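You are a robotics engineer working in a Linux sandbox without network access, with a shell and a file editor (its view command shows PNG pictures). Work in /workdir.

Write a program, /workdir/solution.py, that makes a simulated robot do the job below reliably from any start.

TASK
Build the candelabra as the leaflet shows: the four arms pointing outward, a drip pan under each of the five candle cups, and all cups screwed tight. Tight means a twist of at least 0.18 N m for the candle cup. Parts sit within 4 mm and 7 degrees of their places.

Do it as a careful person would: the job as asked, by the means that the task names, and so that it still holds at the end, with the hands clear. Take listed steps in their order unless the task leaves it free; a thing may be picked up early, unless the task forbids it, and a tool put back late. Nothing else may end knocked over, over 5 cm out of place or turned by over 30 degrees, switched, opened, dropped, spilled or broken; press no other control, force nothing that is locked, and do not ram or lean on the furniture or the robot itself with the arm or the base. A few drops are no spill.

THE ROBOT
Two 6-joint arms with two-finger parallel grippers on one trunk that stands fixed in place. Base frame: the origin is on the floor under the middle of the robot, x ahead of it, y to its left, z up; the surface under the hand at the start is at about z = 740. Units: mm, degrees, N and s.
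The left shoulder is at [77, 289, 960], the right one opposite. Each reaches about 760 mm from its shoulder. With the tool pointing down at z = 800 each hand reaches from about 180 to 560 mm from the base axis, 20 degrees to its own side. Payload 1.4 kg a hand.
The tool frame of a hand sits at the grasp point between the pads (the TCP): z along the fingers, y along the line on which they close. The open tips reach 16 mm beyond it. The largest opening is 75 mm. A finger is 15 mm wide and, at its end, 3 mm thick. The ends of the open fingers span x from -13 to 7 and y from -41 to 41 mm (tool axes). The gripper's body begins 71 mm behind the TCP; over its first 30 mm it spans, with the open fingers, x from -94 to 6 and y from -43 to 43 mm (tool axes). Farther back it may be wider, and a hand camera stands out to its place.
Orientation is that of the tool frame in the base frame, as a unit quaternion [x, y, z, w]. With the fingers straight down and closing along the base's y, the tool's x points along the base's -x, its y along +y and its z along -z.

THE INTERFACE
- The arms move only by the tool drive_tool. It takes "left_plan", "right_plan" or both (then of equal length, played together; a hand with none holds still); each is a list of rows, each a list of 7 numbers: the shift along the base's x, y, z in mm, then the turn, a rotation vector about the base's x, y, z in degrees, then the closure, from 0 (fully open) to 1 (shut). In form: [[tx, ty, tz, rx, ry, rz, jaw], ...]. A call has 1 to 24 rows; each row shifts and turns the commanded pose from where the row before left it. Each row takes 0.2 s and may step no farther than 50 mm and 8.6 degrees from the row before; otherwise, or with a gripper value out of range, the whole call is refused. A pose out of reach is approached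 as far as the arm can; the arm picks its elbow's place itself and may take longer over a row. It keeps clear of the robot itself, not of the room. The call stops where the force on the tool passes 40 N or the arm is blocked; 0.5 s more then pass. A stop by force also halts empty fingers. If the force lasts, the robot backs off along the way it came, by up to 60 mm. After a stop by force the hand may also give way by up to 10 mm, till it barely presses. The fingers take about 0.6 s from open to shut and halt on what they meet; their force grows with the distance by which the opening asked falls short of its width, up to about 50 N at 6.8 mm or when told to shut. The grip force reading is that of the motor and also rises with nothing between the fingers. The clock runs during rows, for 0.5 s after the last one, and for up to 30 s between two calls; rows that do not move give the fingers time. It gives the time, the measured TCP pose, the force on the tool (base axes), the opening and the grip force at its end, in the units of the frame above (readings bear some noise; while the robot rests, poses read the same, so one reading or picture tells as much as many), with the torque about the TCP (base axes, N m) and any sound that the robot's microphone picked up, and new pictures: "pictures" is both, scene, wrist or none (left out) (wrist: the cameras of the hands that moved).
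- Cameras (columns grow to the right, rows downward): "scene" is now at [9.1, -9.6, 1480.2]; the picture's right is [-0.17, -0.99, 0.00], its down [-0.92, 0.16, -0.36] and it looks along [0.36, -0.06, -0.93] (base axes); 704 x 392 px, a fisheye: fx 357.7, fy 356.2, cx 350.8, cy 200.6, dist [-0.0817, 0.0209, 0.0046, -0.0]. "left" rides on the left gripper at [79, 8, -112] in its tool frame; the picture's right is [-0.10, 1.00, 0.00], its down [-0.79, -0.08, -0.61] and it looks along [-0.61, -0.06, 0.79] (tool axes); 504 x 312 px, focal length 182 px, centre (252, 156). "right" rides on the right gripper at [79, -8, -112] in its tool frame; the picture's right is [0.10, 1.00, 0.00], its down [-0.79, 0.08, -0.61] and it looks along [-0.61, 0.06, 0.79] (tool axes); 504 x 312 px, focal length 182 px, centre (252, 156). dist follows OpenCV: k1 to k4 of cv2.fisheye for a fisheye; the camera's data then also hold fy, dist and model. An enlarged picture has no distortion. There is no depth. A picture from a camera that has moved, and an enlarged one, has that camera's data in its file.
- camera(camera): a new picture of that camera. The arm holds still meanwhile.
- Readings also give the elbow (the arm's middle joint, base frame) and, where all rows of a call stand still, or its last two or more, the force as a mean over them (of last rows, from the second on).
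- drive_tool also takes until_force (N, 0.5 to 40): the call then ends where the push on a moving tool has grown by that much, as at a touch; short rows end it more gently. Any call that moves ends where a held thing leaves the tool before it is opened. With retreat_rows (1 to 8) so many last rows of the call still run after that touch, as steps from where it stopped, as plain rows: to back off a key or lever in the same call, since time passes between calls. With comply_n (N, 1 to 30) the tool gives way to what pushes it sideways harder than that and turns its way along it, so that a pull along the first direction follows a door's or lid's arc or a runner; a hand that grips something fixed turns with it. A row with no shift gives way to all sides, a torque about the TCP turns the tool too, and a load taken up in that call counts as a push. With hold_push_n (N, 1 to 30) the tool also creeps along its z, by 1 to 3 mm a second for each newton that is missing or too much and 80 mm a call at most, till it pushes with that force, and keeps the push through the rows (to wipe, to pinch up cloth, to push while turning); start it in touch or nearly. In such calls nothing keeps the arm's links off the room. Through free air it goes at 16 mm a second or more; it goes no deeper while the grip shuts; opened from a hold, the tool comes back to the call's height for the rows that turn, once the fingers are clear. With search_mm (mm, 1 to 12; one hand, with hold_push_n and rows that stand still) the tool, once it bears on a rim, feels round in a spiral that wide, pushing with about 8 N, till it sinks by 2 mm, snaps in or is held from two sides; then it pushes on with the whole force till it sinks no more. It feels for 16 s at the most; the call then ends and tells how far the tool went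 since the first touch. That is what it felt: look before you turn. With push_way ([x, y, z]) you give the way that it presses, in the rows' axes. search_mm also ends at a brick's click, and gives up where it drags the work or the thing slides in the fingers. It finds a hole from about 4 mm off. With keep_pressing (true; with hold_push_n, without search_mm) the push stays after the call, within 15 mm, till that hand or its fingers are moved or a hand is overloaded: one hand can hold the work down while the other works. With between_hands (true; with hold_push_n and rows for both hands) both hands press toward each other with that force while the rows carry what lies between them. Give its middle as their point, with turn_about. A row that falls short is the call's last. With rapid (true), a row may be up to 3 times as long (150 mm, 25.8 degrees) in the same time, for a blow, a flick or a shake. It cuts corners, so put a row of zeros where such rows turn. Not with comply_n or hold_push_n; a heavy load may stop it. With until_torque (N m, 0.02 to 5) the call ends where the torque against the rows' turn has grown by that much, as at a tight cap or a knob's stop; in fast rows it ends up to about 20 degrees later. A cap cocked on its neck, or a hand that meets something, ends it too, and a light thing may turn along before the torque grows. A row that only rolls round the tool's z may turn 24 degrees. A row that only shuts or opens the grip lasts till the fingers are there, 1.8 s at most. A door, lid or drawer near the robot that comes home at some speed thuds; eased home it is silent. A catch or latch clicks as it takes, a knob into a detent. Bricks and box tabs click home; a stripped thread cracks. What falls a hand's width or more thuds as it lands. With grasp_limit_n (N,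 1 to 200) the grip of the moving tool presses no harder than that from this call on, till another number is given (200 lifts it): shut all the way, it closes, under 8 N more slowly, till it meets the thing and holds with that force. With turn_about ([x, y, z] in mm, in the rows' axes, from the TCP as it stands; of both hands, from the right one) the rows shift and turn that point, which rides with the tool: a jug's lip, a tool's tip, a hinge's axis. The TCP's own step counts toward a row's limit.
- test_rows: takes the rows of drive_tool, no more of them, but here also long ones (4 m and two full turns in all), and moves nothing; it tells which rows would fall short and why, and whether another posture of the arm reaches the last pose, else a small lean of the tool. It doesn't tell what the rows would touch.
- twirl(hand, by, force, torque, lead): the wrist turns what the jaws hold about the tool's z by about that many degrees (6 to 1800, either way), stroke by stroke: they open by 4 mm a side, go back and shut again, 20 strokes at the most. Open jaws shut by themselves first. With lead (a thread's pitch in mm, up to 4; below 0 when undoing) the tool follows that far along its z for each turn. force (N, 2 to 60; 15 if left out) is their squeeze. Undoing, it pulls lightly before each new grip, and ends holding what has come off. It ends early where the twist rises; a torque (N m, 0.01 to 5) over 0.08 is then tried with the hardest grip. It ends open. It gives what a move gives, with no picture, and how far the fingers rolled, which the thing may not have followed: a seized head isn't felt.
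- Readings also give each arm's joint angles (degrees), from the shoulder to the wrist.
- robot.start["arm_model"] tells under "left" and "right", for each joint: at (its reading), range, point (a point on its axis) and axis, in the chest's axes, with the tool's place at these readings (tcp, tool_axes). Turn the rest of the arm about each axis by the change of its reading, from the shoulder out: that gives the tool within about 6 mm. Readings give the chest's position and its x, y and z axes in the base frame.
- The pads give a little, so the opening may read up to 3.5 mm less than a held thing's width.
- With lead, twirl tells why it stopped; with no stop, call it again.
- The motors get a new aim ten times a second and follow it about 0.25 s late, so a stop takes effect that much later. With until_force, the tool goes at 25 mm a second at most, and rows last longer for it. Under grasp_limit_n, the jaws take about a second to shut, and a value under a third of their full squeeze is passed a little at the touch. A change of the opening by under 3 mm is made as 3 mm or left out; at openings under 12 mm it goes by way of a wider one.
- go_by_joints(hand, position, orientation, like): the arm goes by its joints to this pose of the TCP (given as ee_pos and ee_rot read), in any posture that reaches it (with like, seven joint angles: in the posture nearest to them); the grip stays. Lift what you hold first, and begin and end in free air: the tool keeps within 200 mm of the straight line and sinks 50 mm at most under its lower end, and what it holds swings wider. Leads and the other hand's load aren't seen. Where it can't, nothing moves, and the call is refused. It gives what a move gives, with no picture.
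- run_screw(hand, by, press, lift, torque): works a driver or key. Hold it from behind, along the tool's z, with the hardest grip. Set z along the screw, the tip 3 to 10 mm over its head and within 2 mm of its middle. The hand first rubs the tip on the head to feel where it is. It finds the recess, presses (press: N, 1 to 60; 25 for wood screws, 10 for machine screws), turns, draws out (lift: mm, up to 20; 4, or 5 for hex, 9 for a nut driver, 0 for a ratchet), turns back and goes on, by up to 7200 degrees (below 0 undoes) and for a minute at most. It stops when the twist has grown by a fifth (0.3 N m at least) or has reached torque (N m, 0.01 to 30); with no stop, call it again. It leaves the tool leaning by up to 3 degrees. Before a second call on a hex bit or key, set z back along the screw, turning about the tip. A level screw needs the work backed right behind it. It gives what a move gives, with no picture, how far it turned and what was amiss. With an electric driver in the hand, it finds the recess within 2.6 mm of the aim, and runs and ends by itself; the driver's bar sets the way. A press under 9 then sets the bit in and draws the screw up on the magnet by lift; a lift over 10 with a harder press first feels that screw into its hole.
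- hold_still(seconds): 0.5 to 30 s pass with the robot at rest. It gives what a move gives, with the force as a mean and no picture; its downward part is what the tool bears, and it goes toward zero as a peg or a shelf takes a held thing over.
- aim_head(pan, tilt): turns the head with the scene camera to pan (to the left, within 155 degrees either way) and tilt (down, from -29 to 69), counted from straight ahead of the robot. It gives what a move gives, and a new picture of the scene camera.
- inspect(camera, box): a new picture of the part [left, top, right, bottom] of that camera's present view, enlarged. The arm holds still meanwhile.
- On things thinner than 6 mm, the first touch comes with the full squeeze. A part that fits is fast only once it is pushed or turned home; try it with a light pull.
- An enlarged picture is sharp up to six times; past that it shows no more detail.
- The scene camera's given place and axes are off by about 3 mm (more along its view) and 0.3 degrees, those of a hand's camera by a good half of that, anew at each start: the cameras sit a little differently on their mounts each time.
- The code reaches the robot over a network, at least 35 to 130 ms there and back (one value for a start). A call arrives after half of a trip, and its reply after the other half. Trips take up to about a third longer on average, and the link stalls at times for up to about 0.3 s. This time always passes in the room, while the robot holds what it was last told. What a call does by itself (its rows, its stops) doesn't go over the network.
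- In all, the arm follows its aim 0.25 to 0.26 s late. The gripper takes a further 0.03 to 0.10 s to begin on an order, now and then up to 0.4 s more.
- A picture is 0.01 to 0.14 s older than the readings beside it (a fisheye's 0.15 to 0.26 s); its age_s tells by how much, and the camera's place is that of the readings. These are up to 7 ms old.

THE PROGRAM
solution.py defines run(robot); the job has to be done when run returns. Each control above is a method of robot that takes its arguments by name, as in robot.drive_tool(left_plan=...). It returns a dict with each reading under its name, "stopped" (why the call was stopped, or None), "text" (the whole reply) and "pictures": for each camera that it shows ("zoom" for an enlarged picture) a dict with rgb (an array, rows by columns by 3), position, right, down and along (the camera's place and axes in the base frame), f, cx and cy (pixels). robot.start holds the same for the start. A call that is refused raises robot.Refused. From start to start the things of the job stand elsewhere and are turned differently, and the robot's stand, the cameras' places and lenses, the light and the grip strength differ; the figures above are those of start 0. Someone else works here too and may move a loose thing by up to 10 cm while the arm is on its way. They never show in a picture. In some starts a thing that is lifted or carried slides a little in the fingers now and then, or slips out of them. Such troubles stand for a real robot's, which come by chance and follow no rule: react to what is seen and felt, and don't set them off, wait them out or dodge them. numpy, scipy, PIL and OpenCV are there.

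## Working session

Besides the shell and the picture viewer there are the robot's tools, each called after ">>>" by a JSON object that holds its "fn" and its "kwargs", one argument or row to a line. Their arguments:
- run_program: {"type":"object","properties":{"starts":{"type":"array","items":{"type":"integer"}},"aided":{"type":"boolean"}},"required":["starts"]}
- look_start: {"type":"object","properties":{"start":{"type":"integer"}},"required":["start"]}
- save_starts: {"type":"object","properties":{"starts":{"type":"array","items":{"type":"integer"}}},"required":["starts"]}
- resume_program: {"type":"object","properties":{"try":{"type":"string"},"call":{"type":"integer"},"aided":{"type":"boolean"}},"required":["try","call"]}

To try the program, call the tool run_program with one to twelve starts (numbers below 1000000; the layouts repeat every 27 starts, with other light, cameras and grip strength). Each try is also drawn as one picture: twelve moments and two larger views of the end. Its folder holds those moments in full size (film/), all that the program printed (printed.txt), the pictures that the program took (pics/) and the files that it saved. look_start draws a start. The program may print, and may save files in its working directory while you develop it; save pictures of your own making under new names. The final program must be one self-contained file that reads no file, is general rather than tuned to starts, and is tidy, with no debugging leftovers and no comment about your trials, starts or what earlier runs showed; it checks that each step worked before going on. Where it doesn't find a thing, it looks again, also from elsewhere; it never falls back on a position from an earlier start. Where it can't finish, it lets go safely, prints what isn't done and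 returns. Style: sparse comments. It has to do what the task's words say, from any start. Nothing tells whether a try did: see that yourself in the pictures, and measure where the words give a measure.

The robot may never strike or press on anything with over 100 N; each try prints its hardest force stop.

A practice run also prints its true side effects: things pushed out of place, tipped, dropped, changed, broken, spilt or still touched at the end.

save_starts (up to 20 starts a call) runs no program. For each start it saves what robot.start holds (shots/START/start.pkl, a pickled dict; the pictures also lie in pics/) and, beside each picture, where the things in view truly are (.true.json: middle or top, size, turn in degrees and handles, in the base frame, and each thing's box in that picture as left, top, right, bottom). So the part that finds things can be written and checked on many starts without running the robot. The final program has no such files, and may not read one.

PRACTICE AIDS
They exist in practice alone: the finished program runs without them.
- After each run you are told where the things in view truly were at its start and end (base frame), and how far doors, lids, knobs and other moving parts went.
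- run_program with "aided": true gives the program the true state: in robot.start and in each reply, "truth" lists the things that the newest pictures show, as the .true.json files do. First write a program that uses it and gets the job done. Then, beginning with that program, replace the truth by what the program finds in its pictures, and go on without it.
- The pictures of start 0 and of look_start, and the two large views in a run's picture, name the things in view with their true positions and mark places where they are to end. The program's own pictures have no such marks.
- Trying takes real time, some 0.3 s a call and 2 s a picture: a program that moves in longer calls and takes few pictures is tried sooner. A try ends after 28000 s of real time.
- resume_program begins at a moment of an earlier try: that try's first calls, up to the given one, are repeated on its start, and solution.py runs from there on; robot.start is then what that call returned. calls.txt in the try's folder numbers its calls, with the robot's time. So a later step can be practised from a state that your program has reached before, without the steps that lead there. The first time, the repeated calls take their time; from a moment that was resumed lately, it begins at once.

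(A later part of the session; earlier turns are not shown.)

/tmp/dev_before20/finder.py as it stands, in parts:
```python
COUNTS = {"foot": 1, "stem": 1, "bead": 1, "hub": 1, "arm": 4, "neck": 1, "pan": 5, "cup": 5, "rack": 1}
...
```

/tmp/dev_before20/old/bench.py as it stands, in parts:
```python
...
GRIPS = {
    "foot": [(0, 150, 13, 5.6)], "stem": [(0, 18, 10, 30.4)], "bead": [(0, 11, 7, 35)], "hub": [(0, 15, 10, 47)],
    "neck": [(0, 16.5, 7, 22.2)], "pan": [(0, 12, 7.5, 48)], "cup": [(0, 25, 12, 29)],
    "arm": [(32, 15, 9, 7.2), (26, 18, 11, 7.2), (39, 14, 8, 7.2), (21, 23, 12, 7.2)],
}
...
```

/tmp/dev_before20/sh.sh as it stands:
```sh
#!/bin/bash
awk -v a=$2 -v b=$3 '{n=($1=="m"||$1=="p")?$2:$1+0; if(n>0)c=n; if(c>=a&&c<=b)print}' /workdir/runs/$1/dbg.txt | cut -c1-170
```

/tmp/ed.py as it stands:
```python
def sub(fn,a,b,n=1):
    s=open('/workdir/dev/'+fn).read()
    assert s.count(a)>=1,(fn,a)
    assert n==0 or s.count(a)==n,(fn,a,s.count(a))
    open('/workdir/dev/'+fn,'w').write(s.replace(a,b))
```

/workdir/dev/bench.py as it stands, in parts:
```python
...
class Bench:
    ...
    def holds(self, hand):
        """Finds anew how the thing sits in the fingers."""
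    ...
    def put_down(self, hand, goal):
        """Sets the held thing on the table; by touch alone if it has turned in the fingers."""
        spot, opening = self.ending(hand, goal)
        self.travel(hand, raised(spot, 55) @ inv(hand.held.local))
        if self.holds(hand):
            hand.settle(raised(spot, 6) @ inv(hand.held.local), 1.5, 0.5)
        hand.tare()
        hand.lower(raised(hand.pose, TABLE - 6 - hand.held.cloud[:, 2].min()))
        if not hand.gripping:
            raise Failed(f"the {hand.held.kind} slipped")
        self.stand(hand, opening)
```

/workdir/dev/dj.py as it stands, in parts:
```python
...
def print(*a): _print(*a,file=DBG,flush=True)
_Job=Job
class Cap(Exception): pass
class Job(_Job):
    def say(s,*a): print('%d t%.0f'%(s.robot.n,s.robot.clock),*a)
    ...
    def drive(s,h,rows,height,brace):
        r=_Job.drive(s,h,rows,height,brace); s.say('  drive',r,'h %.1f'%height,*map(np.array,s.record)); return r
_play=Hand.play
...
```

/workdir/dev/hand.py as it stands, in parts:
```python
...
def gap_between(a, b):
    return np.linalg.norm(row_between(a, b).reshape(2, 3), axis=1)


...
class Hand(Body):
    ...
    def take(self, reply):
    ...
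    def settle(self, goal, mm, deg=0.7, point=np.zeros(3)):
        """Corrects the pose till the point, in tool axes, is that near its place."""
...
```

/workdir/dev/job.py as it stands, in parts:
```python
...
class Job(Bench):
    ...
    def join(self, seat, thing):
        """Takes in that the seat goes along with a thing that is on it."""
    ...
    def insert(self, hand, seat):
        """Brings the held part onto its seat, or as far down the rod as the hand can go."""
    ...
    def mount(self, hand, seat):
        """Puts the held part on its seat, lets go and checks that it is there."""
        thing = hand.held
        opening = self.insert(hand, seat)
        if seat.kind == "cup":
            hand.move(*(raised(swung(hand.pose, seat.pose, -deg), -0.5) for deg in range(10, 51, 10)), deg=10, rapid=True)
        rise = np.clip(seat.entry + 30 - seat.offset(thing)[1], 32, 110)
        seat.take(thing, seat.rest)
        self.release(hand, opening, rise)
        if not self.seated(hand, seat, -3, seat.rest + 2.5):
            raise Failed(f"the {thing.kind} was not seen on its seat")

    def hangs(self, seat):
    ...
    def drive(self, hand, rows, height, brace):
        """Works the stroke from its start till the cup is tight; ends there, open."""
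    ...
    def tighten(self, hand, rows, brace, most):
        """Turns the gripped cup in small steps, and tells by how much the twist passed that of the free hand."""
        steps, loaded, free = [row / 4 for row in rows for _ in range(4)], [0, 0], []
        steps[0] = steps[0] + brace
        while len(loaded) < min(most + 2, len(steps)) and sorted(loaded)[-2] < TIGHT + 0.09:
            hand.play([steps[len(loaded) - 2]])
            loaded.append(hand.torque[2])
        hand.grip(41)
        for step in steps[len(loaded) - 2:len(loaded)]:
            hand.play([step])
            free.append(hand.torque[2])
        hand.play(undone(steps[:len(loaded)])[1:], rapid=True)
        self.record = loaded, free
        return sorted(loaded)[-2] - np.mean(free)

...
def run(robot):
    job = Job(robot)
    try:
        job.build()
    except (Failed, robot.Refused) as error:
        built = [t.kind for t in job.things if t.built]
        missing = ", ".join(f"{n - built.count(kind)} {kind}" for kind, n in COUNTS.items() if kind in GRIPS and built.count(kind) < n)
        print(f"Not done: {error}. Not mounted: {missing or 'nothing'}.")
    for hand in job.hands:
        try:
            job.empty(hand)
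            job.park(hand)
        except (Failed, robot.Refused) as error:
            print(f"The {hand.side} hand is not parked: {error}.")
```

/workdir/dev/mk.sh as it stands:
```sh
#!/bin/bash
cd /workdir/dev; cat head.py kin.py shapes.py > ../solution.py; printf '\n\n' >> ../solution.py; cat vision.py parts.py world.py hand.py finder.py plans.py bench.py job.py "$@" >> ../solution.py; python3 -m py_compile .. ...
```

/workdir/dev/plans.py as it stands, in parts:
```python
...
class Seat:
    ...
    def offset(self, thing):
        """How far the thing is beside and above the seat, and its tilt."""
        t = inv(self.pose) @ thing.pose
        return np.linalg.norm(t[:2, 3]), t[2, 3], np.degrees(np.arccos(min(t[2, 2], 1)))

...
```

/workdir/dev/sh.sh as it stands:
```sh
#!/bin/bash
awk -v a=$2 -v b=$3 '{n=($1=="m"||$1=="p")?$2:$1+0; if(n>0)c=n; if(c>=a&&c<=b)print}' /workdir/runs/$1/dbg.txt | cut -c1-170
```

```bash
cd /workdir/dev; python3 - <<'E'
exec(open('/tmp/ed.py').read())
sub('job.py','''        opening = self.insert(hand, seat)
        if seat.kind == "cup":''','''        try:
            opening = self.insert(hand, seat)
        except Failed:
            # What slips out right over its seat may have landed on it.
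            if not hand.gripping and seat.offset(thing)[0] < 15:
                hand.held = None
                seat.take(thing, seat.rest)
            raise
        if seat.kind == "cup":''')
E
./sh.sh 023_start39 385 470 | grep -v "m 43[0-9] scene" | cut -c1-220 | head -120
```

```text
     p 385 l 1 [342.8  -8.4 863.3] st [0.8 1.9 0.8] F [-0.1  0.4 -0.6] T 0.02 w 6.4 el 84 off [0.24 0.34 1.16]
     p 386 l 1 [342.4  -8.7 862. ] st [1.1 2.2 0.4] F [-0.8  0.5  1.1] T 0.01 w 6.4 el 84 off [-0.18  0.09 -0.1 ]
     p 387 l 1 [342.8  -8.4 861.5] st [ 0.8  2.  -0.8] F [ 0.2 -1.7  6.4] T 0.0 w 6.4 el 84 off [ 0.22  0.34 -0.65]
     p 388 l 1 [342.6  -8.4 861.2] st [ 0.9  2.  -2.2] F [ 0.8 -2.2  7.8] T 0.03 w 6.4 el 84 off [ 0.03  0.3  -0.96]
     p 389 l 1 [342.6  -8.4 861.5] st [ 0.9  2.1 -0.8] F [-0.7 -1.2  4. ] T -0.01 w 6.4 el 84 off [ 0.01  0.34 -0.62]
389 t482   inserted [ 0.05 -0.65  0.22] [-0.7 -1.2  4. ]
     p 390 l 2 [343.   -7.3 860.7] st [0.5 0.9 0.1] F [-0.8 -0.1  1.8] T -0.01 w 23.5 el 84
     p 391 l 4 [343.9  -7.2 912.9] st [-0.3  0.9  2.5] F [-0.2 -1.  -0.8] T 0.0 w 23.5 el 75
     m 392 left arm q0.78 n49 [-0.55  0.34 -1.12] [ 0.55 -0.49 -0.45] 
     m 392 left arm q0.75 n83 [0.79 1.06 0.31] [-0.42 -0.73  1.08] 
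     m 392 left arm q0.77 n65 [0.32 0.35 0.41] [ 0.03  0.5  -0.06] 
     m 392 left hub q0.78 n47 [0.13 0.05 0.21] [-0.44  0.14 -0.68] 
     m 392 left foot q0.79 n26 [-0.04 -0.14  0.13] [-0.19  0.14  0.02] 
     m 393 right arm q0.80 n109 [-0.39 -1.53  0.28] [ 0.48 -0.1   0.08] 
     m 393 right arm q0.61 n34 [ 0.1  -0.69 -0.67] [ 0.78  0.49 -0.13] 
     m 393 right arm q0.69 n45 [-0.04  0.19 -0.02] [-0.8  -0.71  0.59] 
     m 393 right hub q0.81 n49 [-0.35  0.96 -0.69] [ 0.2  -0.21  0.11] 
     m 393 right foot q0.79 n19 [-0.17  0.14  0.12] [0.25 0.07 0.02] 
393 t485   measure [0.19 0.29 1.35] [0.14 0.13 0.29] sd [0.32 0.36 0.31] F [-0.2 -1.  -0.8] w 23.5
393 t485 TAKE arm [333. 437. 767.] 1.00 left lean 20 head 32 cost 11.8 open 32
     travel left [289. 428. 845.]
     p 395 l 44 [290.4 428.9 847.1] st [-0.8  1.4  0.6] F [-0.1  0.4  1.1] T 0.03 w 32.4 el 138
     m 396 left arm q0.66 n53 [-2.77 -2.41  5.54] [0.84 0.97 0.29] 
     m 396 left rack q0.92 n197 [-0.57  0.92 -1.02] [ 0.8   0.34 -0.13] 
     p 397 l 5 [293.9 428.  806.1] st [0.1 1.7 1.2] F [-0.1  0.1  0.5] T 0.0 w 32.4 el 142
     m 398 left arm q0.70 n65 [-0.62 -1.04  0.64] [ 0.22 -0.31 -0.11] 
     p 399 l 4 [298.1 430.  789.3] st [-0.1  1.9  0.7] F [0.2 1.1 0.1] T -0.01 w 32.4 el 143
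     p 400 l 2 [297.7 430.3 788.7] st [0.3 1.7 1.3] F [-0.8  0.5 -0.1] T 0.04 w 15.6 el 143
400 t501   width 15.6 16 [-0.8  0.5 -0.1]
     p 401 l 7 [283.7 422.1 848.1] st [3.8 2.9 4. ] F [ 1.1  1.1 -3.4] T 0.0 w 15.6 el 139
     m 402 left arm q0.40 n24 [ 0.77  0.69 -1.35] [-1.43  1.02  0.54] BAD
     better arm [24.21 21.82]
     m 402 left arm q0.66 n62 [-0.02 -0.01  0.03] [ 0.01 -0.02  0.01] 
402 t503 INSERT arm [378.  26. 839.]
     travel left [435.  84. 932.]
     p 404 l 40 [443.4  86.6 930.6] st [-4.3 -0.1  5.4] F [ 1.9 -0.2 -0.3] T 0.01 w 15.4 el 70 off [18.5  12.75 51.88]
     p 405 l 2 [431.7  84.2 933.8] st [-0.7 -0.5  4. ] F [ 2.2 -1.  -1.1] T 0.0 w 15.4 el 73 off [ 6.2   9.86 56.5 ]
     p 406 l 1 [434.4  82.9 934.5] st [0.1 0.4 1.8] F [-2.   1.2 -1.5] T -0.02 w 15.4 el 72 off [ 9.09  9.02 56.42]
     m 407 left arm q0.38 n40 [-2.49 -1.9  -1.38] [-0.52  2.58 -2.18] BAD
     better arm None
     m 407 left arm q0.38 n40 [-2.49 -1.9  -1.38] [-0.52  2.58 -2.18] BAD
     m 408 right arm q0.26 n22 [ 3.81 -1.63 -5.58] [-0.42  0.43  2.22] BAD
     better arm None
     m 408 right arm q0.26 n22 [ 3.81 -1.63 -5.58] [-0.42  0.43  2.22] BAD
     m 409 scene arm q0.25 n21 [-5.03  4.55 -3.5 ] [ 1.13  2.22 -3.64] BAD
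     better arm None
     m 409 scene arm q0.25 n21 [-5.03  4.55 -3.5 ] [ 1.13  2.22 -3.64] BAD
409 t515   inserted [12.66 56.47  0.4 ] [-2.   1.2 -1.5]
409 t515 TROUBLE the arm slipped ['advance', 'mount', 'insert', 'insert', 'check_hold']
     p 410 l 2 [434.5  82.8 953.1] st [0.  0.5 3.2] F [-3.3  0.2 -1.3] T 0.03 w 15.4 el 68
410 t518 PUT arm
     travel left [386. 203. 835.]
     p 411 l 24 [384.1 202.  835.2] st [2.  1.7 2.6] F [ 1.2 -0.9 -1.4] T -0.02 w 15.4 el 146
     m 412 left arm q0.31 n31 [-3.3   1.46  0.68] [-1.22  3.39  1.39] BAD
     better arm None
     m 412 left arm q0.31 n31 [-3.3   1.46  0.68] [-1.22  3.39  1.39] BAD
     m 413 right arm q0.26 n14 [-7.49 -2.46 -6.1 ] [ 1.05  3.2  -6.34] BAD
     better arm None
     m 413 right arm q0.26 n14 [-7.49 -2.46 -6.1 ] [ 1.05  3.2  -6.34] BAD
     m 414 scene arm q0.17 n12 [ 3.85 -4.52  1.16] [-6.35 -0.13 -2.84] BAD
     better arm [53.38 44.13]
     m 414 scene arm q0.78 n47 [-0.01 -0.03  0.08] [-0.02  0.39  0.37] 
     p 415 l 12 [386.3 202.9 802.8] st [0. 0. 0.] F [-0.4  0.4  0.9] T 0.01 w 15.4 el 168
     p 416 l 5 [386.8 202.9 803.6] st [0. 0. 0.] F [-1.2 -0.1 -2.7] T -0.01 w 15.4 el 168
     p 417 l 5 [387.8 202.7 804.3] st [0. 0. 0.] F [ 0.3 -0.6 -0.9] T -0.01 w 15.4 el 168
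     p 418 l 5 [387.8 202.8 804.3] st [0. 0. 0.] F [0.  0.2 1. ] T 0.0 w 15.4 el 168
     p 419 l 2 [388.5 203.6 801.4] st [0. 0. 0.] F [-0.8 -0.4  0.4] T 0.01 w 15.4 el 168
     p 420 l 1 [389.1 202.5 800.7] st [-1.   0.6 -1. ] F [0.2 0.5 0.6] T 0.03 w 15.4 el 168
     p 421 l 1 [389.  202.5 800.3] st [-1.7  0.8 -2.3] F [ 1.1  0.9 -0.1] T 0.01 w 15.4 el 168
     p 422 l 1 [389.  202.4 800.3] st [0. 0. 0.] F [0.2 0.5 0.1] T 0.03 w 15.4 el 168
     p 423 l 2 [390.2 201.8 801.9] st [-1.2  0.6 -1.6] F [-0.7  0.7  0.2] T 0.01 w 32.4 el 168
     p 424 l 4 [390.5 201.9 852.2] st [-1.5  0.5 -1.9] F [-0.7 -0.2 -1.6] T 0.03 w 32.4 el 168
     m 425 left arm q0.17 n19 [-7.23  0.75 -5.38] [0.86 0.52 0.73] BAD
425 t536 TROUBLE in recover the arm did not stay where it was put ['recover', 'empty', 'put_down', 'put_down', 'stand']
     post left [-128.  337.  410.]
     p 427 l 26 [ 241.5  352.  1150.8] st [-3.   0.4 -2.7] F [ 0.1 -0.3 -1.4] T 0.0 w 75.0 el 94
     post right [-128. -367.  410.]
     p 428 r 17 [ 241.3 -353.  1149.6] st [ 0.5  0.9 -0.3] F [ 0.6 -0.3 -0.3] T 0.02 w 74.8 el 96
437 t549 stock [('cup', 448, -237, 756, 1.0), ('cup', 350, -279, 756, 1.0), ('rack', 479, 101, 749, 1.0), ('cup', 448, -160, 757, 1.0), ('cup', 369, -179, 756, 1.0), ('cu
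437 t549 TAKE arm [436. 195. 746.] 0.04 left lean 20 head 48 cost 21.9 open 32
     travel left [432. 230. 821.]
     post right [ -45. -256.  245.]
     p 438 r 12 [ 322.3 -240.   984.6] st [1.3 0.  0.1] F [0.4 0.1 0.1] T -0.01 w 74.8 el 129
     p 439 l 21 [431.4 231.7 820.4] st [-2.4 -1.  -2.5] F [-3.3  0.5  0.2] T -0.02 w 31.7 el 75
     better arm None
440 t562   rematch arm [0. 0.]
     m 440 left arm q0.82 n96 [-3.73 -2.    0.55] [-1.21  2.02 -0.3 ] 
     m 440 left rack q0.93 n108 [-3.4  -2.   -0.89] [-0.12  1.03 -0.17] 
     p 441 l 5 [424.1 224.1 778. ] st [-1.7 -0.6 -3.7] F [-1.9  1.2  1.2] T 0.0 w 31.7 el 81
     m 442 left arm q0.74 n135 [ 0.59 -0.33  0.55] [ 0.06  0.5  -0.03] 
     p 443 l 4 [422.3 221.6 759. ] st [-1.9 -0.3 -3.7] F [-0.8  0.9  0.5] T -0.04 w 31.7 el 81
     p 444 l 2 [422.2 221.5 758.5] st [-1.7 -0.2 -3.2] F [-0.1  0.1  1. ] T -0.01 w 15.9 el 81
444 t570   width 15.9 16 [-0.1  0.1  1. ]
     p 445 l 7 [432.8 229.4 818.3] st [-2.2  0.6 -1. ] F [-0.2 -1.2 -1.5] T 0.01 w 15.9 el 74
     m 446 left arm q0.74 n129 [ 0.32  0.43 -0.19] [-0.22 -0.01 -0.08] 
446 t572 INSERT arm [377.  26. 840.]
     travel left [425.  87. 930.]
     p 447 l 24 [422.1  86.5 928.4] st [-0.6 -0.5  0.7] F [ 1.1 -0.5 -0.7] T -0.02 w 15.9 el 141 off [ 6.82  9.51 53.03]
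     m 448 left arm q0.78 n137 [ 0.04 -0.01 -0.09] [-0.01 -0.06 -0.41] 
     m 449 right foot+ q0.69 n214 [ 0.53  0.3  -1.78] [ 0.57 -0.11  0.53] 
     m 450 left foot+ q0.62 n241 [ 1.42 -1.01 -2.01] [-0.23 -0.78 -0.68] 
     m 451 left arm q0.53 n39 [ 0.17  0.2  -0.19] [-2.44  0.13 -0.25] BAD
     m 451 left arm q0.66 n64 [ 0.51 -1.14 -0.8 ] [1.32 1.51 0.28] 
     m 451 left hub q0.72 n63 [ 0.26 -1.07 -0.54] [-0.1   0.83  0.02] 
     m 451 left foot q0.69 n12 [-0.37 -0.51 -0.15] [-0.02  0.26  0.  ] 
     p 452 l 4 [415.1  77.4 907.9] st [-0.2 -0.9 -0.8] F [ 0.5 -0.2  0.8] T -0.01 w 15.9 el 145 off [ 0.13  0.76 31.82]
     m 453 left arm q0.77 n135 [-0.    0.04 -0.01] [-0.05 -0.05 -0.14] 
     m 454 left arm q0.80 n79 [ 0.09 -0.12 -0.03] [ 0.17  0.16 -0.25] 
     m 454 left arm q0.60 n40 [-0.17 -0.18 -0.91] [-0.31 -1.94  0.36] 
     m 454 left arm q0.77 n37 [ 0.19 -0.   -0.71] [-0.45  0.21  0.25] 
     m 454 left hub q0.79 n43 [ 0.14 -0.3   0.05] [-0.24  0.16  0.06] 
     m 454 left foot q0.76 n21 [-0.26 -0.39 -0.21] [-0.03  0.58  0.02] 
     m 455 right arm q0.78 n53 [-0.51  0.12  0.02] [-0.91 -0.72  0.46] 
     m 455 right arm q0.77 n67 [ 0.01 -0.06 -0.43] [-0.17  0.03 -0.21] 
     m 455 right arm q0.74 n73 [0.13 0.48 0.13] [-0.28  0.16 -0.45] 
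     m 455 right hub q0.78 n38 [ 0.34  0.85 -0.63] [ 0.3  -0.06 -0.24] 
     m 455 right foot q0.92 n24 [-0.18  0.06 -0.18] [0.1  0.11 0.02] 
455 t581   measure [ 0.92 32.37  1.03] [-0.18  0.73 32.38] sd [0.31 0.48 0.24] F [ 0.5 -0.2  0.8] w 15.9
     p 456 l 1 [415.9  76.9 902.3] st [-0.8 -1.1 -0. ] F [ 1.4 -0.6 -0.7] T -0.02 w 15.9 el 145 off [ 0.82  0.19 26.15]
     p 457 l 1 [415.1  77.1 901.1] st [-0.4 -1.4 -0.5] F [ 0.3 -0.6 -0.1] T -0.06 w 15.9 el 145 off [-0.2   0.5  25.05]
```

```bash
cd /workdir/dev; python3 - <<'E'
exec(open('/tmp/ed.py').read())
sub('bench.py','''        if self.holds(hand):
            hand.settle(''','''        if self.holds(hand) and gap_between(hand.held.pose, spot)[1] < 20:
            hand.settle(''')
sub('job.py','''        self.record = loaded, free
''','')
sub('job.py','''    except (Failed, robot.Refused) as error:
        built = [t.kind for t in job.things if t.built]
        missing = ", ".join(f"{n - built.count(kind)} {kind}" for kind, n in COUNTS.items() if kind in GRIPS and built.count(kind) < n)
        print(f"Not done: {error}. Not mounted: {missing or 'nothing'}.")
''','''    except Exception as error:
        done = ["rack", "foot", *(seat.kind for seat in job.seats if seat.done)]
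        missing = ", ".join(f"{n - done.count(kind)} {kind}" for kind, n in COUNTS.items() if done.count(kind) < n)
        print(f"Not done: {error}. Still to be fitted: {missing}.")
''')
sub('dj.py','''        r=_Job.drive(s,h,rows,height,brace); s.say('  drive',r,'h %.1f'%height,*map(np.array,s.record)); return r''','''        r=_Job.drive(s,h,rows,height,brace); s.say('  drive',r,'h %.1f'%height); return r
    def tighten(s,*a):
        r=_Job.tighten(s,*a); s.say('  twist %.2f'%r); return r
    def hangs(s,seat):
        r=_Job.hangs(s,seat); s.say('HANGS',r,np.array(seat.offset(seat.thing))); return r
    def build(s):
        try: _Job.build(s)
        except Failed: raise
        except Exception: print(traceback.format_exc()); _print('CRASH'); raise''')
sub('dj.py','class Cap(Exception): pass','class Cap(BaseException): pass')
E
timeout 550 python3 mock.py 3 18 2>&1 | cut -c1-400
```

```text
3 ok el 40 site [360.  -0.] 969s robot 600 calls 59s cpu panR15/5> panR15/4> panR15/5> cupR10/4> footR40/2 stemL45/6v40 beadL35/2v8 hubL40/9*v8 armL30/3 armR10/9 armL20/11 armL20/11 neckL20/5 panR15/0 cupR15/4 (r 10 170) panR15/0 panR15/0 panL15/0 panR15/0 cupR15/4 (r 10 170) cupR15/4 (r 10 170) cupR10/5 (r 10 170) cupR35/9 (l 10 170)
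   inside 153 risk,n,k,inside,lack [  5.   27.1  10.9 217.6   0.7] rise inside [256. 256. 167. 241. 132. 184. 221. 241. 240. 240. 240. 241.  57. 240. 241. 240. 240. 240.]
18 ok el 44 site [390.   0.] 931s robot 575 calls 54s cpu panR15/5> cupR10/3> footR40/2 stemL40/6v48 beadL35/2v8 hubL30/3 armR15/2 armL15/3 armL15/5 armL30/8 neckL20/4 panR15/0 cupL20/4 (l 20 150) panR15/0 panR15/0 panR15/1 panR25/2 cupR10/3 (r 10 170) cupR15/4 (r 10 170) cupR25/5 (r 10 160) cupR30/8 (l 10 170)
   inside 133 risk,n,k,inside,lack [  5.7  27.1  11.2 197.6   0.3] rise inside [236. 260. 236.  66.  96. 110. 236. 241. 240.  85. 240. 157. 240. 240. 221. 164. 267. 220.]
```

```bash
cd /workdir/dev && cat mk.sh && ls && wc -l *.py && cat hand.py
```

```text
#!/bin/bash
cd /workdir/dev; cat head.py kin.py shapes.py > ../solution.py; printf '\n\n' >> ../solution.py; cat vision.py parts.py world.py hand.py finder.py plans.py bench.py job.py "$@" >> ../solution.py; python3 -m py_compile ../solution.py; rm -rf ../__pycache__
F.npy
an1.py
an10.py
an2.py
an3.py
an4.py
an5.py
an6.py
an7.py
an8.py
an9.py
base.py
bench.py
d7.py
dbg.py
dims.json
dims0.py
dims_new.json
dj.py
e1.py
e2.py
e3.py
finder.py
h1.py
h2.py
hand.py
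head.py
inj.py
ins.py
job.py
kin.py
lay.py
ld.py
lg.py
mk.sh
mock.py
mock2.py
old
old16
old19
old20
old21
old22
old23
parts.py
plans.py
pv.py
rec.py
rp.py
sh.sh
shapes.py
sight.pkl
t.py
t2.py
t3.py
t4.py
tr.py
vision.py
world.py
x1.py
x2.py
x3.py
x4.py
x5.py
x6.py
x7.py
x8.py
    46 an1.py
    15 an10.py
    24 an2.py
    14 an3.py
    91 an4.py
    19 an5.py
    45 an6.py
    16 an7.py
    32 an8.py
    15 an9.py
    60 base.py
   401 bench.py
     6 d7.py
    12 dbg.py
    29 dims0.py
    81 dj.py
    15 e1.py
    23 e2.py
    36 e3.py
   181 finder.py
    15 h1.py
     8 h2.py
   259 hand.py
    12 head.py
    19 inj.py
     9 ins.py
   571 job.py
   115 kin.py
    17 lay.py
    10 ld.py
    13 lg.py
    84 mock.py
    36 mock2.py
    44 parts.py
   157 plans.py
    19 pv.py
    38 rec.py
    22 rp.py
   101 shapes.py
    15 t.py
    13 t2.py
    10 t3.py
     9 t4.py
     7 tr.py
   174 vision.py
   143 world.py
    75 x1.py
    15 x2.py
    13 x3.py
    26 x4.py
    24 x5.py
    32 x6.py
    11 x7.py
    14 x8.py
  3291 total


OPEN = 75.0
# With less bend in its elbow than this, an arm sways for a while after a move.
SWAYING = 44.0


def hull_planes(corners, count=12):
    planes = np.unique(np.round(ConvexHull(corners).equations, 4), axis=0)
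    return planes[np.arange(count) % len(planes)]


def hand_pieces():
    """Convex pieces of the hand in tool axes: their corners, and the finger that each rides on."""
    pieces = []
    for side in (1, -1):
        for pair in ((0, 1), (1, 3), (3, 4), (4, 7)):
            pieces.append(([(x, side * y, z) for z, a, b, i, o in FINGER[list(pair)] for x in (a, b) for y in (i, o)], side))
    for x, y, z in [((-94, 6), 44, (-66, -92)), ((-94, -14), 31, (-92, -115)), ((-76, -13), 31, (-115, -200)),
                    ((-15, 79), 10, (-116, -136)), ((63, 95), 24, (-95, -130)), ((-100, 10), 50, (-200, -300))]:
        pieces.append((list(itertools.product(x, (-y, y), z)), 0))
    return np.array([p for p, _ in pieces], float), np.array([side for _, side in pieces])


CORNERS, RIDES = hand_pieces()
PLANES = np.array([hull_planes(c) for c in CORNERS])


def hand_planes(narrow, wide):
    """The pieces' faces, with the fingers swept between two openings."""
    planes = PLANES.copy()
    slide = planes[..., 1] * RIDES[:, None] / 2
    planes[..., 3] -= np.maximum(slide * narrow, slide * wide)
    return planes


def hand_gaps(points, narrow, wide):
    """Roughly how far points in tool axes are from the hand, with more allowed for away from the tips."""
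    planes = hand_planes(narrow, wide)
    return (planes[..., :3] @ points.T + planes[..., 3:]).max(1).min(0) + 0.03 * np.minimum(points[:, 2], 0)


def hand_gap(at, points, narrow, wide, most=8):
    points = apply(inv(at), points)
    near = (np.abs(points - [-2, 0, -142]) < np.array([104, max(56, wide / 2 + 28), 160]) + most).all(1)
    return hand_gaps(points[near], narrow, wide).min(initial=most)


def hand_shell():
    """Points round the open hand, where the other one must not come."""
    grid = np.mgrid[-160:160:18, -126:127:18, -300:70:18].reshape(3, -1).T
    return grid[np.abs(hand_gaps(grid, 0, OPEN) - 22) < 14]


SHELL = hand_shell()


def hand_corners(at, width):
    return apply(at, (CORNERS + RIDES[:, None, None] * [0, width / 2, 0]).reshape(-1, 3))


def crossed(planes, points, eye, margin):
    """Which rays from the points to the eye pass through one of the convex pieces."""
    a = planes[..., :3] @ points.T + planes[..., 3:] - margin
    b = (planes[..., :3] @ eye + planes[..., 3] - margin)[..., None]
    t = a / np.where(a == b, 1e-9, a - b)
    enter = np.where(a > 0, np.where(b > 0, 2, t), 0).max(1)
    leave = np.where((a <= 0) & (b > 0), t, 1).min(1)
    return (enter < leave).any(0)


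def row_between(a, b):
    return np.r_[b[:3, 3] - a[:3, 3], np.degrees(rotvec(b[:3, :3] @ a[:3, :3].T))]


def gap_between(a, b):
    return np.linalg.norm(row_between(a, b).reshape(2, 3), axis=1)


def moved(t, shift):
    t = t.copy()
    t[..., :3, 3] += shift
    return t


def raised(t, dz):
    return moved(t, dz * UP)


class Hand(Body):
    """An arm whose true pose is its reading plus joint offsets, sag and a passing rest."""

    REST = spread(1.2, 0.35)
    JITTER = spread(0.3, 0.12)

    def __init__(self, robot, belief, side):
        self.robot, self.side, self.sign = robot, side, 1 if side == "left" else -1
        self.chain = Chain(robot.start["arm_model"][side], np.array(robot.start["chest position"]))
        self.error, self.strain, self.opening = np.zeros(21), np.zeros(3), OPEN
        self.held, self.grasped, self.pinch, self.found = None, 0, None, None
        self.belief, self.parent, self.middle = belief, None, np.zeros(3)
        self.goal, self.spurned = np.eye(4), []
        self.slot = belief.add(self, block_diag(np.eye(6) * 1.8 ** 2, np.eye(6), np.eye(3) * 9, self.REST))
        self.rest = slice(self.slot.stop - 6, self.slot.stop)
        self.take(robot.start)
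        self.tare()
        self.home = pose(tool_rot(18 * self.sign, 45), [240, 352 * self.sign, TABLE + 410])
        mount = inv(self.read) @ camera_pose(robot.start["pictures"][side])
        self.camera = Camera(robot, belief, side, self, mount, spread([1.9, 1.2, 2.1], 0.2))

    def take(self, reply):
        side = self.side
        self.read = pose(Rot.from_quat(reply[side + "_ee_rot"]).as_matrix(), reply[side + "_ee_pos"])
        self.q = np.array(reply[side + "_joint angles"])[JOINTS]
        self.width = reply[side + "_gripper_width"]
        self.force, self.torque = np.array(reply[side + "_ft_force"]), np.array(reply[side + "_torque"])
        self.basis = self.error_basis(self.q)
        self.correct(0)

    @property
    def gripping(self):
        """Whether what the fingers took is still between them."""
        return self.width > self.grasped / 2

    def error_basis(self, q):
        t, points, axes = self.chain.forward(q)
        jac = np.radians(np.vstack([np.cross(axes, t[:3, 3] - points).T, axes.T]))
        load = np.cross(axes, apply(t, np.array([-35, 0, -110])) - points)[:, 2] / 300
        return np.hstack([jac, jac * load, np.eye(6)[:, :3], np.eye(6)])

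    def correct(self, x):
        self.error = self.error + x
        self.local = shifted(self.basis @ self.error, self.read[:3, 3]) @ self.read
        self.offsets = self.error[:6]

    def twist(self, pivot):
        h = np.zeros((6, len(self.belief.cov)))
        h[:, self.slot] = lever(np.eye(3), self.local[:3, 3], pivot) @ self.basis
        return h

    def reading_for(self, goal):
        q, x = self.joints_for(goal), self.basis @ self.error
        for _ in range(4):
            x = x if np.isnan(q).any() else self.error_basis(q) @ self.error
            reading = pose(rot(-x[3:]) @ goal[:3, :3], goal[:3, 3] - x[:3])
            q = self.chain.solve(reading)
        return reading

    def joints_for(self, goals):
        """Nearly the joint readings that put the hand at the goals."""
        return self.chain.solve(goals) - self.offsets

    def reaches(self, goal):
        return self.chain.room(self.chain.solve(self.reading_for(goal))) > -4

    def bulk(self, at):
        """Points round the hand at a pose and round its arm."""
        joints = self.chain.limb(self.joints_for(at))
        line = np.linspace(joints[:2], joints[1:], 8).reshape(-1, 1, 3)
        return np.vstack([apply(at, SHELL), *(line + 75 * np.vstack([np.eye(3), -np.eye(3)]))])

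    def lifted(self, t, height, inward=0, aside=np.zeros(3)):
        """Joints for the way from a pose aside and up to a height, drawn in toward the shoulder as far as it takes."""
        way, toward = [], (self.chain.point[0] - t[:3, 3]) * [1, 1, 0]
        for z in [t[2, 3] + 5] * bool(aside.any()) + list(np.arange(height, t[2, 3] + 5, -45)[::-1]):
            shares = inward * (z == height) + np.arange(0, 0.4, 0.03)
            q = self.joints_for(np.array([moved(t, aside + share * toward + (z - t[2, 3]) * UP) for share in shares]))
            q = q[self.chain.room(q) > 3]
            way += [*q[q[:, 2] > SWAYING + 3], *q][:1]
        return way

    def covers(self, points, eye, own):
        back = inv(self.pose)
        planes = hand_planes(self.width, self.width)
        return crossed(planes[:9] if own else planes, apply(back, points), apply(back, eye), 0.6 if own else 3)

    def note(self, reply):
        before = self.read
        self.take(reply)
        mm, deg = gap_between(before, self.read)
        keep = np.exp(-(mm / 200) ** 2 - (deg / 45) ** 2)
        self.correct(np.r_[np.zeros(15), self.error[15:] * (keep - 1)])
        self.belief.fade(self.rest, keep, (1 - keep ** 2) * self.REST + min(1, mm / 10 + deg / 2) * self.JITTER)
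        return reply

    def play(self, rows, **options):
        """Plays rows, each with an opening if it has seven numbers; tells whether they were cut short."""
        for i in range(0, len(rows), 24):
            plan, before = [], self.read[:3, 3]
            for row in rows[i:i + 24]:
                self.opening = row[6] if len(row) > 6 else self.opening
                plan.append([*map(float, row[:6]), float(np.clip(1 - self.opening / OPEN, 0, 1))])
            reply = self.note(self.robot.drive_tool(**{self.side + "_plan": plan}, **options))
            if reply["stopped"] or "out of reach" in reply["text"]:
                self.strain = self.slack = np.zeros(3)
                return True
            if self.q[2] < SWAYING and i + 24 >= len(rows):
                self.note(self.robot.hold_still(seconds=1 + (SWAYING - self.q[2]) / 8))
            self.strain = self.strain + np.sum(plan, 0)[:3] + before - self.read[:3, 3]
        return False

    def follow(self, readings, mm, deg, opening=None, **options):
        """Steps from the present reading through the given ones, so a steady sag is made up for."""
        rows, stops = [], np.array([self.read, *readings])
        elbow = np.nan_to_num(self.chain.solve(stops)[:, 2], nan=15)
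        bends = np.abs(np.diff(np.minimum(elbow, SWAYING + 8)))
        for i, (a, b, bend, *most) in enumerate(zip(stops, readings, bends, mm + 0 * bends, deg + 0 * bends)):
            count = int(np.ceil(max(*gap_between(a, b) / most, bend / 1.5, 0.01)))
            rows += [np.r_[row_between(a, b) / count, opening if opening and i >= len(readings) // 3 else self.opening]] * count
        return self.play(rows, **options)

    def move(self, *goals, mm=12, deg=4, **options):
        return self.follow([self.reading_for(goal) for goal in goals], mm, deg, **options)

    def settle(self, goal, mm, deg=0.7, point=np.zeros(3)):
        """Corrects the pose till the point, in tool axes, is that near its place."""
        strain = self.strain
        for _ in range(4):
            near = np.linalg.norm((apply(goal, point) - apply(self.pose, point)) * [1, 1, 0.6]) < mm
            if near and gap_between(self.pose, goal)[1] < deg or np.linalg.norm(self.strain - strain) > 5:
                break
            if self.move(goal, mm=8):
                break
        return gap_between(self.pose, goal)[0] < mm + 3

    def tare(self):
        self.slack, self.weight = self.strain, self.force[2]

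    def bears(self, push):
        """Whether the load has come to rest on something since the tare."""
        lag = self.slack - self.strain
        return lag[2] > 4 + push or lag[2] > 1.5 and (self.force[2] - self.weight > push or np.linalg.norm(lag[:2]) > 3.5)

    def relax(self):
        """Takes back the part of the command that only pressed."""
        self.move(moved(self.pose, self.slack - self.strain - UP))

    def lower(self, goal, push=3.5, circles=()):
        """Goes down to the goal or till the load rests; there it may rub in circles of these radii to let it sink."""
        circles, halted = list(circles), np.inf
        while self.gripping and (left := self.pose[2, 3] - goal[2, 3]) > 0.7:
            if 14 < left < halted - 6:
                self.move(raised(goal, 7), mm=5, until_force=push + 6)
                self.slack, halted = self.strain, self.pose[2, 3] - goal[2, 3]
                continue
            # A push bends the arm aside, so each step steers back to the line.
            back = 0.6 * row_between(self.pose, raised(goal, left))
            if not self.bears(push):
                rows = [back - min(1.7, left + 0.3) * np.eye(6)[2]]
            elif circles:
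                path = circles.pop(0) * np.minimum(1, 2.5 * np.sin(np.linspace(0, np.pi, 17))) * np.exp(0.8j * np.arange(17))
                rows = [back, *([step.real, step.imag, -0.03, 0, 0, 0] for step in np.diff(path))]
            else:
                return self.relax()
            if self.play(rows):
                break

    def grip(self, opening, **options):
        return self.play([np.r_[np.zeros(6), opening]] * 2, **options)
```

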